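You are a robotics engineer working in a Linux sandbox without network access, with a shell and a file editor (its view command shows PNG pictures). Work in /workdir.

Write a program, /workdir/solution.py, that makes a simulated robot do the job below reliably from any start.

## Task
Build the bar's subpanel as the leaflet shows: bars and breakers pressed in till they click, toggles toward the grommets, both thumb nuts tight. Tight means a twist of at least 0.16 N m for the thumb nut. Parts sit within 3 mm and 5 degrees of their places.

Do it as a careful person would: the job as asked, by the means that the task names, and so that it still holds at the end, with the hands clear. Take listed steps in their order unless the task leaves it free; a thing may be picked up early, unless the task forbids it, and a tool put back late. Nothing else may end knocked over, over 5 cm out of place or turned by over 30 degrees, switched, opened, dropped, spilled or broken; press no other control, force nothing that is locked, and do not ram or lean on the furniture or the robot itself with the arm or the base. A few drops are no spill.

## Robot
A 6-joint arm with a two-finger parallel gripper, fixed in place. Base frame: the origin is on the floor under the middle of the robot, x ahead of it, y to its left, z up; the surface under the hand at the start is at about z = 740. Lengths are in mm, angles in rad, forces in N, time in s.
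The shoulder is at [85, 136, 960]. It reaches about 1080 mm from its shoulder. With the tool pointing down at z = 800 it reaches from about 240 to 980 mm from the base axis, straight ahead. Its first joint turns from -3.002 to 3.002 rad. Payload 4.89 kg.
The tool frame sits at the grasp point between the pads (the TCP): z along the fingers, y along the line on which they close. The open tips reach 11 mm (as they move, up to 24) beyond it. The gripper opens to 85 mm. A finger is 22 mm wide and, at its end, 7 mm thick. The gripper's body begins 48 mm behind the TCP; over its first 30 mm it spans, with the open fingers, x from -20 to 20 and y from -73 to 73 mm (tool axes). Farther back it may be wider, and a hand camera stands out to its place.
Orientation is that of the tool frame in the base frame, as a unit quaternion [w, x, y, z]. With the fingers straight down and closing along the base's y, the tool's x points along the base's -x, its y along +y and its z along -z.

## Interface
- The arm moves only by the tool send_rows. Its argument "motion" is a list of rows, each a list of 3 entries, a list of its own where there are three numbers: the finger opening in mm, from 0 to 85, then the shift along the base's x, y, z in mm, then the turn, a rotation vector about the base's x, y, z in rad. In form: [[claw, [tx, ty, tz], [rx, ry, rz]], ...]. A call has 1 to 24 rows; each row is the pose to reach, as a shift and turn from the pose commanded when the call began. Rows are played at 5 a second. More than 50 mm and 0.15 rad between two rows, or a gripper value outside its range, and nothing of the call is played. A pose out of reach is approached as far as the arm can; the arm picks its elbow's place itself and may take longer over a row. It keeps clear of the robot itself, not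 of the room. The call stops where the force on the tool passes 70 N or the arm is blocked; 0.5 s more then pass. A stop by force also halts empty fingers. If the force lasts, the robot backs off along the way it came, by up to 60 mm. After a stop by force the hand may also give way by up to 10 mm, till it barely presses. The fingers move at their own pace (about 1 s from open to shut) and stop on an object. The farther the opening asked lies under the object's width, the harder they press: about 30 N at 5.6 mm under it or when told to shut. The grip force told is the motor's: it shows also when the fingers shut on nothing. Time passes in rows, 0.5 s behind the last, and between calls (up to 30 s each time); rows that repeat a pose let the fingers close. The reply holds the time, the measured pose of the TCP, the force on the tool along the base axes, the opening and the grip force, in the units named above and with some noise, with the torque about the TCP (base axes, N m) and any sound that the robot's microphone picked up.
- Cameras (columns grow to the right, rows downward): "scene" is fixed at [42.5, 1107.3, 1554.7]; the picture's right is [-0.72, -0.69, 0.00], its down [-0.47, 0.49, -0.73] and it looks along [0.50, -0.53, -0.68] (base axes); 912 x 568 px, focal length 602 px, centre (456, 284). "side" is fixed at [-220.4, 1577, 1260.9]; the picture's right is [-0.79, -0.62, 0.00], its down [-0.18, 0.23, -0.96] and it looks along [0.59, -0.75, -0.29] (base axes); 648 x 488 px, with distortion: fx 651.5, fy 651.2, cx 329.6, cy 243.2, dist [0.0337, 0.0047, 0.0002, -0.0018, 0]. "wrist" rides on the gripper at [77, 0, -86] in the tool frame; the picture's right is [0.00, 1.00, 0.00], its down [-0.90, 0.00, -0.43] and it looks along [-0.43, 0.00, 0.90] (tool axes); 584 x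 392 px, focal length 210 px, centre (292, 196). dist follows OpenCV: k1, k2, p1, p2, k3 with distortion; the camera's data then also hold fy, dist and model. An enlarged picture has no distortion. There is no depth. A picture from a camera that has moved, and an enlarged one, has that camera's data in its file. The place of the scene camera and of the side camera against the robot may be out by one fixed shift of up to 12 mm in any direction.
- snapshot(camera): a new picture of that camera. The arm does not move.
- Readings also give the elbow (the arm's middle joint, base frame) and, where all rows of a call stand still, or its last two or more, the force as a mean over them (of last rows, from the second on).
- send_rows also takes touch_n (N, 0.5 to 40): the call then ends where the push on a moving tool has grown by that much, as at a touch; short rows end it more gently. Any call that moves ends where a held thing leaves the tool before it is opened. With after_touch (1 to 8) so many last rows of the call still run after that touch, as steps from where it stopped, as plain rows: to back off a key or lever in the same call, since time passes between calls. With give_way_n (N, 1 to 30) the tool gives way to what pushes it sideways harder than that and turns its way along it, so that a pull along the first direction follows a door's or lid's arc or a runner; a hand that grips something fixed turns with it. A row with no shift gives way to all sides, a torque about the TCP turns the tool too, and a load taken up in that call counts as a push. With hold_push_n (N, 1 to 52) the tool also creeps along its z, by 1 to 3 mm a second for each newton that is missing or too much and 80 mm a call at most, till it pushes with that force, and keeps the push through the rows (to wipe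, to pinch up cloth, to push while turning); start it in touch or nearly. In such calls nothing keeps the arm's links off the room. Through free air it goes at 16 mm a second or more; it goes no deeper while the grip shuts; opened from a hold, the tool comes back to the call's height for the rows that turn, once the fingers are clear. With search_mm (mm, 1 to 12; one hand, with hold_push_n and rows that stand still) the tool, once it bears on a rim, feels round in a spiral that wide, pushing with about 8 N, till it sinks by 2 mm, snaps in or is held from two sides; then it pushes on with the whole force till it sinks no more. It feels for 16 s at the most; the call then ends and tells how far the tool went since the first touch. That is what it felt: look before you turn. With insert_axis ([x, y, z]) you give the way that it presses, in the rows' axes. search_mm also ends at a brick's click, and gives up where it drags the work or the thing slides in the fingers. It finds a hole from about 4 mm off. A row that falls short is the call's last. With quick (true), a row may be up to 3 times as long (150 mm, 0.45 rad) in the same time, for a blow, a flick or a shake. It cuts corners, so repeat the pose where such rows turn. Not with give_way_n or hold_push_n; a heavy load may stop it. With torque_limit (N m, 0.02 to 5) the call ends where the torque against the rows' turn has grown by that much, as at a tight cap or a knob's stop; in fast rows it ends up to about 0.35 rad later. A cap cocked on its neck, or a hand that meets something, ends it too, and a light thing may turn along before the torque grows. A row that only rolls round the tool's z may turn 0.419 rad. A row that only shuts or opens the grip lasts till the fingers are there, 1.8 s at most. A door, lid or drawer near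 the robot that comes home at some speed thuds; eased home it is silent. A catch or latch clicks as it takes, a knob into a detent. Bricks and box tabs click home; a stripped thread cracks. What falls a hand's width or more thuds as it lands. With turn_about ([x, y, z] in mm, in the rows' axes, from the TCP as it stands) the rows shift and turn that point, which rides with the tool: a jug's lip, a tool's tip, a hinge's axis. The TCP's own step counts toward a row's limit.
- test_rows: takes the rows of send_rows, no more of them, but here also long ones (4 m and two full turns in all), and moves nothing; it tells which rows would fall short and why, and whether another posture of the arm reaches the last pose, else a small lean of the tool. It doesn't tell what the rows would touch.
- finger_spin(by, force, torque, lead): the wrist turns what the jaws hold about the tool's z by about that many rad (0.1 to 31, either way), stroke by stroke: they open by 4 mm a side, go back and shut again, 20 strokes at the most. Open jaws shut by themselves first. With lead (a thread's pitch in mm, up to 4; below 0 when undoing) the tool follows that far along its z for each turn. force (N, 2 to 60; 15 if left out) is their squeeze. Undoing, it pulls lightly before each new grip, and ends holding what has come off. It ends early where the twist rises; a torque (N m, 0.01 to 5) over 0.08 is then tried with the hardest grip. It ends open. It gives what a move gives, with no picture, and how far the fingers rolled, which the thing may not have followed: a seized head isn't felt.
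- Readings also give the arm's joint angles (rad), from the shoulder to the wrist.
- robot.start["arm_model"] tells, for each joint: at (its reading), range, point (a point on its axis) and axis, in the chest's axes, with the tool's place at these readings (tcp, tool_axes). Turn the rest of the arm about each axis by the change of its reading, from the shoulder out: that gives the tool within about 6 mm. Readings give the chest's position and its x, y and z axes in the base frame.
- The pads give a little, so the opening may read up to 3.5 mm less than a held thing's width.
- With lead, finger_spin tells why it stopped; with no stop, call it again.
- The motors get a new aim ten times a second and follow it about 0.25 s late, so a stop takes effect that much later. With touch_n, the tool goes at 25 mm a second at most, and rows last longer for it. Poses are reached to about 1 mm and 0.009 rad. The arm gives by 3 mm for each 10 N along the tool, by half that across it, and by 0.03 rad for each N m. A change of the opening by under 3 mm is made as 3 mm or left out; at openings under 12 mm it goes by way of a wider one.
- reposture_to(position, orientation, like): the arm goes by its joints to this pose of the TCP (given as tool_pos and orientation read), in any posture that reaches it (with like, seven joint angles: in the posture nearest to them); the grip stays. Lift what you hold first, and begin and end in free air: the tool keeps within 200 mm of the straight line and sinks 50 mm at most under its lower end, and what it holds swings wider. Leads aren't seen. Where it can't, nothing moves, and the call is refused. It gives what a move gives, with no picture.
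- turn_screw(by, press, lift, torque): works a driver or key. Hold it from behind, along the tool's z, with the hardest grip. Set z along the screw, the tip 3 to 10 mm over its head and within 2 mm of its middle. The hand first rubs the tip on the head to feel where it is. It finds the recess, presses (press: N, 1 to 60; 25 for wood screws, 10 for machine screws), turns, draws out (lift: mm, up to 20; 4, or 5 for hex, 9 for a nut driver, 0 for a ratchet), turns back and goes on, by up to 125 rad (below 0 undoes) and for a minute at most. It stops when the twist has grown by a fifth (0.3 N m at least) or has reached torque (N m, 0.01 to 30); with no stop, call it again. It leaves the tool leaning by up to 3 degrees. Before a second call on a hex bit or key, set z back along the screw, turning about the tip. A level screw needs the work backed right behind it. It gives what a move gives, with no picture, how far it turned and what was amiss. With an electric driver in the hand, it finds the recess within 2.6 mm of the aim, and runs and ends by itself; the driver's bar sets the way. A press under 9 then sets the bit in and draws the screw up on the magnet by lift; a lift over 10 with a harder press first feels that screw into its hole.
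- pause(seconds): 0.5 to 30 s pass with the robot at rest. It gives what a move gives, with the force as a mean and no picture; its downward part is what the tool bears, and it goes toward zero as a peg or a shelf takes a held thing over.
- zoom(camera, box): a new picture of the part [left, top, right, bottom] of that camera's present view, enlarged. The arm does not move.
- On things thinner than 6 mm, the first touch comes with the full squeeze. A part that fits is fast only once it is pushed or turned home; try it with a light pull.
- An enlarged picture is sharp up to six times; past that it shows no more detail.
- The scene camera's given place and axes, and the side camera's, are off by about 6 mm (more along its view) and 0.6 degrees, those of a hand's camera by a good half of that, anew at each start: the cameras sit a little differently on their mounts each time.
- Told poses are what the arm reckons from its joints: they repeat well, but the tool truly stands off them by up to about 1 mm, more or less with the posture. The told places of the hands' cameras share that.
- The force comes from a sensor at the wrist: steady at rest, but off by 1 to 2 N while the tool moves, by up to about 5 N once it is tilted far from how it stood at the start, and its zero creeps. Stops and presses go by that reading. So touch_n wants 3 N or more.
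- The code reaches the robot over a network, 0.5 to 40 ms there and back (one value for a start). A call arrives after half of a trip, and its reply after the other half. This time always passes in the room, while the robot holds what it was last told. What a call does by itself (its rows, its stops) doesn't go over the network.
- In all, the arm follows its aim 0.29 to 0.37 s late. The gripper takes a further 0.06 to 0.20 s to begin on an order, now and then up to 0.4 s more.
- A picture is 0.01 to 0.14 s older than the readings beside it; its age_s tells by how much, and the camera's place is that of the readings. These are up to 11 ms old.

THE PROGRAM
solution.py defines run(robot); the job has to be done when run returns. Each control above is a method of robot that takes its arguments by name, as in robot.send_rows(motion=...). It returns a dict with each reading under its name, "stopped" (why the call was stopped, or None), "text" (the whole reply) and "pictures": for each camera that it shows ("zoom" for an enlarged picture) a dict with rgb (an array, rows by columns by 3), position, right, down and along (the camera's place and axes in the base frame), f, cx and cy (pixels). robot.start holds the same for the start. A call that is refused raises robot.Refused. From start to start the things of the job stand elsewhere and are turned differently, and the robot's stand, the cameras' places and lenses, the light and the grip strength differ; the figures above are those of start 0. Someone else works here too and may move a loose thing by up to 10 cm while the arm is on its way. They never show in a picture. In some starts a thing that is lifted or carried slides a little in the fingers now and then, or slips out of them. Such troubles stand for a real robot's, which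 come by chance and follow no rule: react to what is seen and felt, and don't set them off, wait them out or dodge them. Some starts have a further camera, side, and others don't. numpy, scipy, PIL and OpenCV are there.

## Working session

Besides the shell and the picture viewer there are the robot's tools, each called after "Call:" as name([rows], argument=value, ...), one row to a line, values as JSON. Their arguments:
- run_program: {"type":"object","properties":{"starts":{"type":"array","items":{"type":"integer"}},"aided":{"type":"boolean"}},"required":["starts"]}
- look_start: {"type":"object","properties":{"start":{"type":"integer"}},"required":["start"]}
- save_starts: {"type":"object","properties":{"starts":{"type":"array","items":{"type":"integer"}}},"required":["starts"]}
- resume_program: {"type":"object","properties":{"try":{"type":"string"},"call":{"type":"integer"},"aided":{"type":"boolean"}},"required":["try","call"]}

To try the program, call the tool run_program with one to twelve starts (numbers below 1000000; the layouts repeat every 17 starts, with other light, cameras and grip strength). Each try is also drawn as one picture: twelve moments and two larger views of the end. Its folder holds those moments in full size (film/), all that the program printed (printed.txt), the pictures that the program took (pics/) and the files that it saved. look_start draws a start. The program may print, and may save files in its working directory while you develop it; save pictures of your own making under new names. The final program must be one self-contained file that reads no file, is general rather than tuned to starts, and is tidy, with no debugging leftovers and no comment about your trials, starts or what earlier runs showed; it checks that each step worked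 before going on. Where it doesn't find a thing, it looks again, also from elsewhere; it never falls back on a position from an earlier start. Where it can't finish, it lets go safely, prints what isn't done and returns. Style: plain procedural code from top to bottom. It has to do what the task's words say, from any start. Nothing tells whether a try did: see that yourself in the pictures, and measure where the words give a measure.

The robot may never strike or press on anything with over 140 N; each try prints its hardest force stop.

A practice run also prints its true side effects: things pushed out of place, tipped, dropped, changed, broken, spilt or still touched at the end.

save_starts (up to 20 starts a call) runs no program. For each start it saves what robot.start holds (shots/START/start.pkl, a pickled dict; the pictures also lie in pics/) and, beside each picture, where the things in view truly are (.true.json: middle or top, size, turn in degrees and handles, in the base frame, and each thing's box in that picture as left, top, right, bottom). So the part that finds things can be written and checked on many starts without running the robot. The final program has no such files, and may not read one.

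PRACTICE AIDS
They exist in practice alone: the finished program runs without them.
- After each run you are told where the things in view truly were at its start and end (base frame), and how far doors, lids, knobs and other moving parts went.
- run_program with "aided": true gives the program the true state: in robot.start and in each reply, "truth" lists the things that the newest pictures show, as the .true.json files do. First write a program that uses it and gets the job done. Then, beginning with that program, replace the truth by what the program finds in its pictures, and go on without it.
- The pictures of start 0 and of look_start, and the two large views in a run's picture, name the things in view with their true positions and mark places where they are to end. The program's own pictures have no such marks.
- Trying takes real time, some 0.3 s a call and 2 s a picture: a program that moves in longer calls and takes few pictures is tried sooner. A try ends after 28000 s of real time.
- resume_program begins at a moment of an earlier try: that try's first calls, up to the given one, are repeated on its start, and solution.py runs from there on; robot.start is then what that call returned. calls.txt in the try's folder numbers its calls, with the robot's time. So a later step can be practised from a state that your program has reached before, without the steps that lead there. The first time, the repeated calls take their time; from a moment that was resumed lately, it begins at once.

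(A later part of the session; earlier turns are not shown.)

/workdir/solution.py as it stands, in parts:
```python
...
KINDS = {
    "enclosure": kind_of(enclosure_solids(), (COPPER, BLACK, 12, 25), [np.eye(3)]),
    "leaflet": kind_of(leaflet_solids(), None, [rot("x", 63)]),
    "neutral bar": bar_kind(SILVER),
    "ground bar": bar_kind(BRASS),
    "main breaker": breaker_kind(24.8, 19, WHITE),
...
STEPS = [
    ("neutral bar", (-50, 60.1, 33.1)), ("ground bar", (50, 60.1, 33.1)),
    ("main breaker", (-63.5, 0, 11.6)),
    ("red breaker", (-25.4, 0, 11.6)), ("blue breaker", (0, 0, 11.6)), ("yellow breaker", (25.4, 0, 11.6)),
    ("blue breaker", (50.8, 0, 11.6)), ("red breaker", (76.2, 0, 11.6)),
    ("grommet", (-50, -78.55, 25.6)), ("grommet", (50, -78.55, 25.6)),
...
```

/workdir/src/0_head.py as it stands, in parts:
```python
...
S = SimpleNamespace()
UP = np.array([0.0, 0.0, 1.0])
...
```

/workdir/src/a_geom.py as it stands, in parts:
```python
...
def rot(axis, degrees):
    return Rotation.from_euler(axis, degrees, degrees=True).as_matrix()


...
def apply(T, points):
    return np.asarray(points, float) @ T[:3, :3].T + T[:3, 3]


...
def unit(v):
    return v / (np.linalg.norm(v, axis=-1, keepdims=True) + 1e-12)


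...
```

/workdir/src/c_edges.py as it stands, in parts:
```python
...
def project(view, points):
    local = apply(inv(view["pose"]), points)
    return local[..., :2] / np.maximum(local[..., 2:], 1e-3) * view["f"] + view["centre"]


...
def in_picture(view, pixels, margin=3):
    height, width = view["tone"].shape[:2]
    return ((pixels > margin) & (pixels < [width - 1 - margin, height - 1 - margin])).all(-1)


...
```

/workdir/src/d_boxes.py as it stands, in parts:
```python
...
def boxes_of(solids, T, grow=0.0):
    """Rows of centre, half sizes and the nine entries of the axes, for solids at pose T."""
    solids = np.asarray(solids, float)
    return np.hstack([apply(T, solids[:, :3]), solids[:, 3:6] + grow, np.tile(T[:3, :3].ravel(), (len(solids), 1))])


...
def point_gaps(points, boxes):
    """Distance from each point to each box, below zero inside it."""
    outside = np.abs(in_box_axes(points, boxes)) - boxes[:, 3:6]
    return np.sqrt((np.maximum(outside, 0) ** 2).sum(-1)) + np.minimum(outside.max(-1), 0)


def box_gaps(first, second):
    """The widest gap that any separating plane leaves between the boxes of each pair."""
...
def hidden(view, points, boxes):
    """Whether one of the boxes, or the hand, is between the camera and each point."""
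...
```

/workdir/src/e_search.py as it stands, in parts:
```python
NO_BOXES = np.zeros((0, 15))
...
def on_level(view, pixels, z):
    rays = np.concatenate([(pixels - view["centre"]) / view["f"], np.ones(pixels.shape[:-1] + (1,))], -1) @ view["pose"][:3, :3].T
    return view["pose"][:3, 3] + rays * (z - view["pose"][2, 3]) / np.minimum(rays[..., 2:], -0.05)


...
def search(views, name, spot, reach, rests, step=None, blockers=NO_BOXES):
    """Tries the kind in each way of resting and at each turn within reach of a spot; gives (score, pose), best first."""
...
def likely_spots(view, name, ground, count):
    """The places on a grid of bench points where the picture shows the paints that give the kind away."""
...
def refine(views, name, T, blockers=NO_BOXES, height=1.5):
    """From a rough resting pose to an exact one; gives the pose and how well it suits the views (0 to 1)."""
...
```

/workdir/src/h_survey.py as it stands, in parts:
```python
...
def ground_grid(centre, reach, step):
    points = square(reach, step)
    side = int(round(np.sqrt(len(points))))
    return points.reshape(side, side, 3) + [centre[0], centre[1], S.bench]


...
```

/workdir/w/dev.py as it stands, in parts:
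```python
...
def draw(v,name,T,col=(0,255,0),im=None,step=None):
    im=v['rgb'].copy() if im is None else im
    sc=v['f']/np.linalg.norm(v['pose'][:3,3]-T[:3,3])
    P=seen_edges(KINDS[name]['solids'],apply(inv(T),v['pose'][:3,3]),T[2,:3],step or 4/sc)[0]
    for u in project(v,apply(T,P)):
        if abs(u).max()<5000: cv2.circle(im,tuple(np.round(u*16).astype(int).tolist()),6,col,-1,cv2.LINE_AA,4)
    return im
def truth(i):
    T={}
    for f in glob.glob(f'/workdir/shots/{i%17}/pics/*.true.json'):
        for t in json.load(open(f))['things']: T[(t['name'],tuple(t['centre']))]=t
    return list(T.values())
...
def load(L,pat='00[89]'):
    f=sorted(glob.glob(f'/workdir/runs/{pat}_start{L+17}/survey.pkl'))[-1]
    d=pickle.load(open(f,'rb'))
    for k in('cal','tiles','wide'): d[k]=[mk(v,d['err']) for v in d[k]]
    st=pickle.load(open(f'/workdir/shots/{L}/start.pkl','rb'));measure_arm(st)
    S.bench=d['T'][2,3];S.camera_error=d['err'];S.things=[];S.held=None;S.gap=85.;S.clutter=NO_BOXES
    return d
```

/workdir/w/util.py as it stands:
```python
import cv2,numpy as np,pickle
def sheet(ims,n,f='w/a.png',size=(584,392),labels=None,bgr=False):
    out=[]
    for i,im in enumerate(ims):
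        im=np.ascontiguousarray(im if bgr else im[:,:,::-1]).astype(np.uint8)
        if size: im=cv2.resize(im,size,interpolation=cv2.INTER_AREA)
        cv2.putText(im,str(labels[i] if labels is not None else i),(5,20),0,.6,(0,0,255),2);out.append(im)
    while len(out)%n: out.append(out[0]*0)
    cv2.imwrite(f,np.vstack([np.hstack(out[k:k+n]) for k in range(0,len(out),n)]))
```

View /workdir/w/a.png

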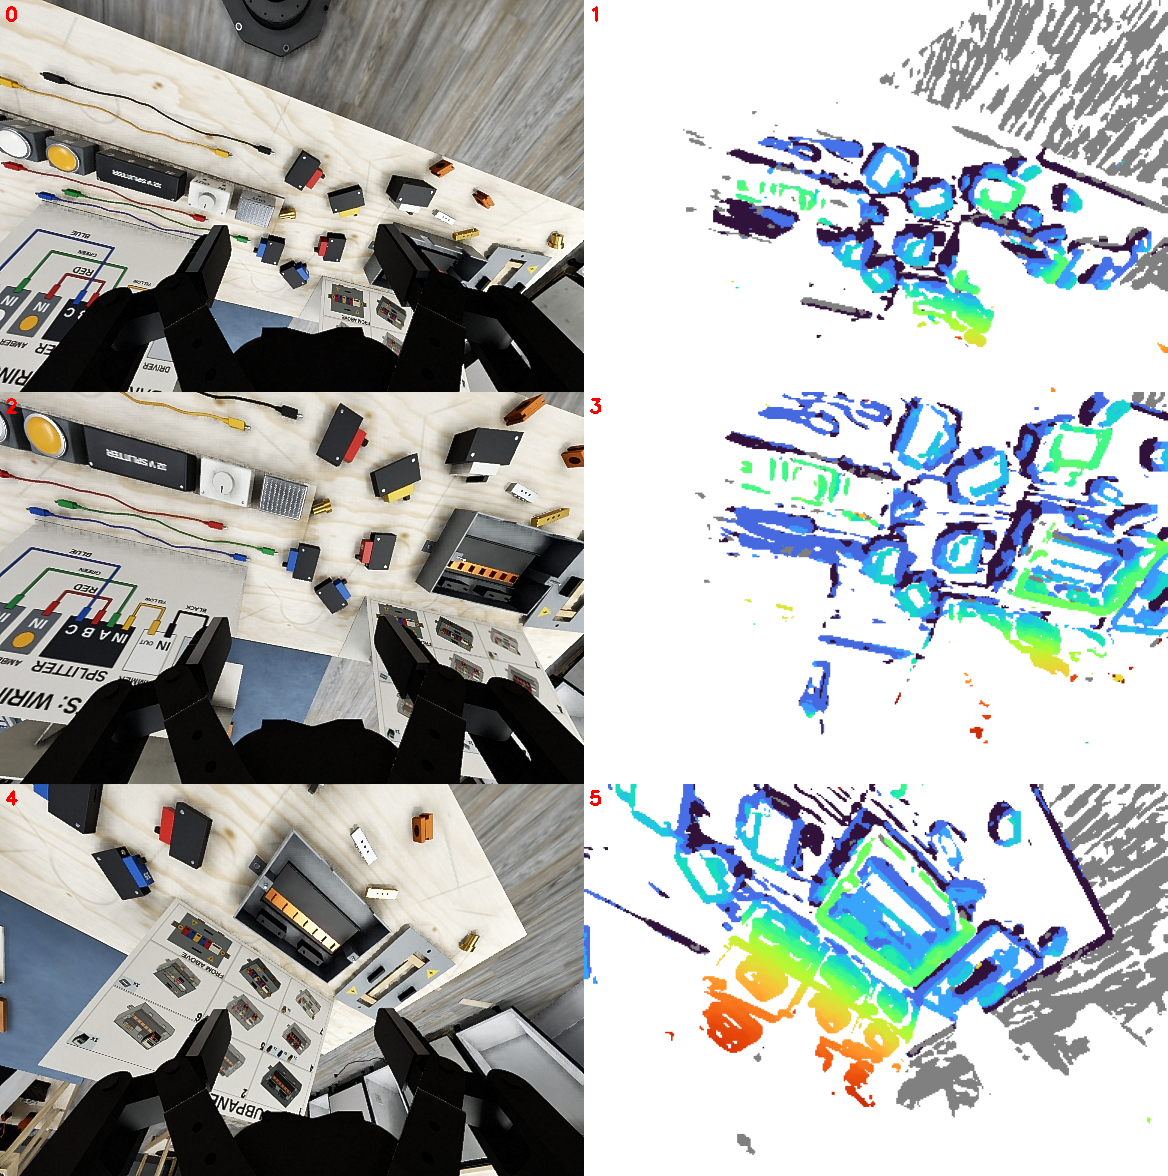

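```bash
cd /workdir && cat > src/i_parts.py <<'E'
# ---------------------------------------------------------------- finding the parts


def middle_of(thing):
    return apply(thing["pose"], KINDS[thing["kind"]]["middle"])


def thing_boxes(things):
    return np.vstack([NO_BOXES] + [boxes_of(KINDS[t["kind"]]["solids"], t["pose"]) for t in things if t["pose"] is not None])


def best_views(views, point, radius, blockers, count):
    """The views that show a ball round the point most fully and most nearly from above."""
    ring = point + radius * np.array([rot("z", a)[0] for a in range(0, 360, 45)] + [UP])
    merits = [np.mean(in_picture(v, project(v, ring)) & ~hidden(v, ring, blockers)) ** 3
              * unit(v["pose"][:3, 3] - point)[2] ** 2 * np.sqrt(v["f"] / np.linalg.norm(v["pose"][:3, 3] - point)) for v in views]
    return [views[k] for k in np.argsort(merits)[::-1][:count] if merits[k] > 0.4 * max(merits) > 0]


def identify(views, name, spot, reach, blockers, rests="usual"):
    """The likeliest poses of the kind near a spot, as (quality, pose), best first."""
    kind = KINDS[name]
    views = best_views(views, spot + 15 * UP, 0.7 * kind["radius"], blockers, 2)
    if not views:
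        return []
    rough = search(views[:1], name, spot, reach, kind[rests], blockers=blockers)
    fine = [refine(views, name, T, blockers)[::-1] for score, T in rough[:3] if score > max(0.2, 0.85 * rough[0][0])]
    return sorted(fine, key=lambda f: -f[0])


def overlap(first, second):
    """Whether two things would stand in one another."""
    a, b = thing_boxes([first]), thing_boxes([second])
    return box_gaps(np.repeat(a, len(b), 0), np.tile(b, (len(a), 1))).min() < -3


def sightings(views, name, blockers, count, rests="usual"):
    """Everything in the views that looks like the kind."""
    kind = KINDS[name]
    spots = []
    for view in views:
        centre = on_level(view, np.array(view["rgb"].shape[1::-1]) / 2, S.bench)
        spots += likely_spots(view, name, ground_grid(centre, 300, 2), count)
    found, tried = [], []
    for _, spot in sorted(spots, key=lambda s: -s[0]):
        covered = len(blockers) and point_gaps(spot + kind["mark"][2] * UP, blockers).min() < 0
        if len(tried) < count and not covered and all(np.linalg.norm(spot - other) > 0.6 * kind["radius"] for other in tried):
            tried.append(spot)
            reach = 110 if name == "cover" else 0.75 * kind["radius"]
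            found += [dict(kind=name, pose=T, quality=q) for q, T in identify(views, name, spot, reach, blockers, rests)[:1]]
    return found
E
cat > w/t5.py <<'E'
from dev import *
NM={'cable grommet':'grommet','subpanel cover':'cover'}
for L in map(int,sys.argv[1:]):
    d=load(L);V=d['tiles'];box=dict(kind='enclosure',pose=d['T']);B=thing_boxes([box]);tr=[(NM.get(t['name'],t['name']),np.array(t['centre'])) for t in truth(L)]
    t0=time.time();out=[];F={}
    for name in list(KINDS)[2:]:
        n=sum(k==name for k,_ in STEPS)
        f=sorted(sightings(V,name,B,2*n+4),key=lambda t:-t['quality']);F[name]=f
        mine=[p for k,p in tr if k==name]
        good=[max([t['quality'] for t in f if np.linalg.norm(middle_of(t)-p)<6]+[0]) for p in mine]
        bad=[t for t in f if mine and min(np.linalg.norm(middle_of(t)-p) for p in mine)>=6]
        b=''
        if bad:
            near=min(tr,key=lambda k:np.linalg.norm(k[1]-middle_of(bad[0])))
            b=f"/{bad[0]['quality']*100:.0f}"+(near[0][:3] if np.linalg.norm(near[1]-middle_of(bad[0]))<30 else '')
        out.append(name[:3]+' '+','.join(f'{g*100:.0f}' for g in good)+b)
    print(L,' | '.join(out),f'{time.time()-t0:.0f}s',flush=True);pickle.dump(F,open(f'w/F{L}.pkl','wb'))
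E
export OMP_NUM_THREADS=1 OPENBLAS_NUM_THREADS=1; (python3 w/t5.py 0 1 2 3 4 5 6 7 8 > w/o1 2>&1 & python3 w/t5.py 9 10 11 12 13 14 15 16 > w/o2 2>&1; wait); cat w/o1 w/o2
```

```text
0 neu 70/68gro | gro 64/36thu | mai 0/32 | red 86,66/33 | blu 79,85/36 | yel 86/35 | gro 72,80/35 | cov 60/34 | thu 64,66/49 21s
1 neu 64/67gro | gro 49/35 | mai 0/29 | red 79,79/34 | blu 80,81/39 | yel 82/35 | gro 78,81/39 | cov 39/33 | thu 61,63/38 16s
2 neu 61/54 | gro 62/39yel | mai 0/29 | red 87,82/35 | blu 76,83/37 | yel 70/38 | gro 79,75/42 | cov 67/25 | thu 65,62/47 15s
3 neu 73/42 | gro 66/44thu | mai 0/32 | red 81,81/36 | blu 78,78/36 | yel 81/32 | gro 80,73/40 | cov 55/31gro | thu 63,63/43gro 17s
4 neu 60/47gro | gro 44/39thu | mai 71/42 | red 83,81/34 | blu 86,79/29 | yel 80/30 | gro 70,64/36 | cov 60/39cov | thu 0,57/40yel 15s
5 neu 54/56 | gro 53/40thu | mai 0/30 | red 89,69/35 | blu 72,73/34 | yel 75/36 | gro 65,75/35 | cov 68/27 | thu 57,64/44yel 16s
6 neu 70/67gro | gro 52/38yel | mai 0/36 | red 88,86/39 | blu 78,82/42 | yel 82/38 | gro 77,80/41 | cov 62/26 | thu 68,72/43 17s
7 neu 59/40 | gro 59/39yel | mai 0/33 | red 67,83/33 | blu 77,78/37 | yel 68/34 | gro 68,67/40 | cov 0/28 | thu 58,61/44 17s
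8 neu 66/61gro | gro 0/37 | mai 0/48 | red 76,75/40 | blu 80,73/38 | yel 85/39 | gro 78,69/42 | cov 67/26 | thu 60,64/41 16s
9 neu 68/58gro | gro 55/39yel | mai 0/34 | red 81,77/35 | blu 81,80/36 | yel 83/37 | gro 68,71/40 | cov 64/28 | thu 64,58/39 21s
10 neu 72/50 | gro 62/40yel | mai 84/32 | red 74,83/34 | blu 87,86/34 | yel 85/37 | gro 77,76/45 | cov 61/30 | thu 63,66/41 16s
11 neu 69/75gro | gro 62/38yel | mai 87/31 | red 85,86/35 | blu 84,81/34 | yel 76/33 | gro 74,79/42 | cov 64/32 | thu 71,69/38yel 15s
12 neu 65/53 | gro 70/41yel | mai 0/33blu | red 83,82/44 | blu 76,83/48 | yel 84/41 | gro 68,71/46 | cov 71/41 | thu 68,66/44yel 15s
13 neu 46/56gro | gro 45/36yel | mai 0/29 | red 65,71/33 | blu 57,66/34 | yel 65/28 | gro 58,52/33 | cov 51/52cov | thu 47,47/50 16s
14 neu 72/46 | gro 63/35thu | mai 81/33 | red 84,86/38 | blu 84,84/40 | yel 83/37 | gro 70,72/36 | cov 64/27 | thu 65,68/41yel 16s
15 neu 68/56 | gro 53/39yel | mai 0/33 | red 70,81/38 | blu 73,80/39 | yel 76/34 | gro 66,63/38 | cov 53/40cov | thu 59,64/44 18s
16 neu 57/56 | gro 55/38thu | mai 0/31 | red 76,74/40 | blu 74,73/39 | yel 68/37 | gro 74,61/40 | cov 67/33 | thu 62,69/49 17s
```

```bash
cd /workdir && cat > w/t6.py <<'E'
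from dev import *
NM={'cable grommet':'grommet','subpanel cover':'cover'}
ims=[];lab=[]
def crop(V,t):
    p=middle_of(t);v=best_views(V,p,20,NO_BOXES,1)[0];u=project(v,p).astype(int);r=int(45*v['f']/np.linalg.norm(v['pose'][:3,3]-p)*max(1,KINDS[t['kind']]['radius']/40))
    im=draw(v,t['kind'],t['pose']);return cv2.getRectSubPix(im,(2*r,2*r),tuple(map(float,u)))
for L,name in[(2,'neutral bar'),(5,'neutral bar'),(12,'neutral bar'),(15,'neutral bar'),(16,'neutral bar'),(13,'neutral bar'),(4,'thumb nut'),(13,'thumb nut'),(0,'thumb nut'),(16,'thumb nut'),(8,'ground bar'),(4,'ground bar')]:
    d=load(L);F=pickle.load(open(f'w/F{L}.pkl','rb'))
    for t in F[name][:3]: ims.append(crop(d['tiles'],t));lab.append(f"{L} {name[:3]} {t['quality']:.2f}")
sheet(ims,9,size=(200,200),labels=lab)
E
python3 w/t6.py
```

```text
(no output)
```

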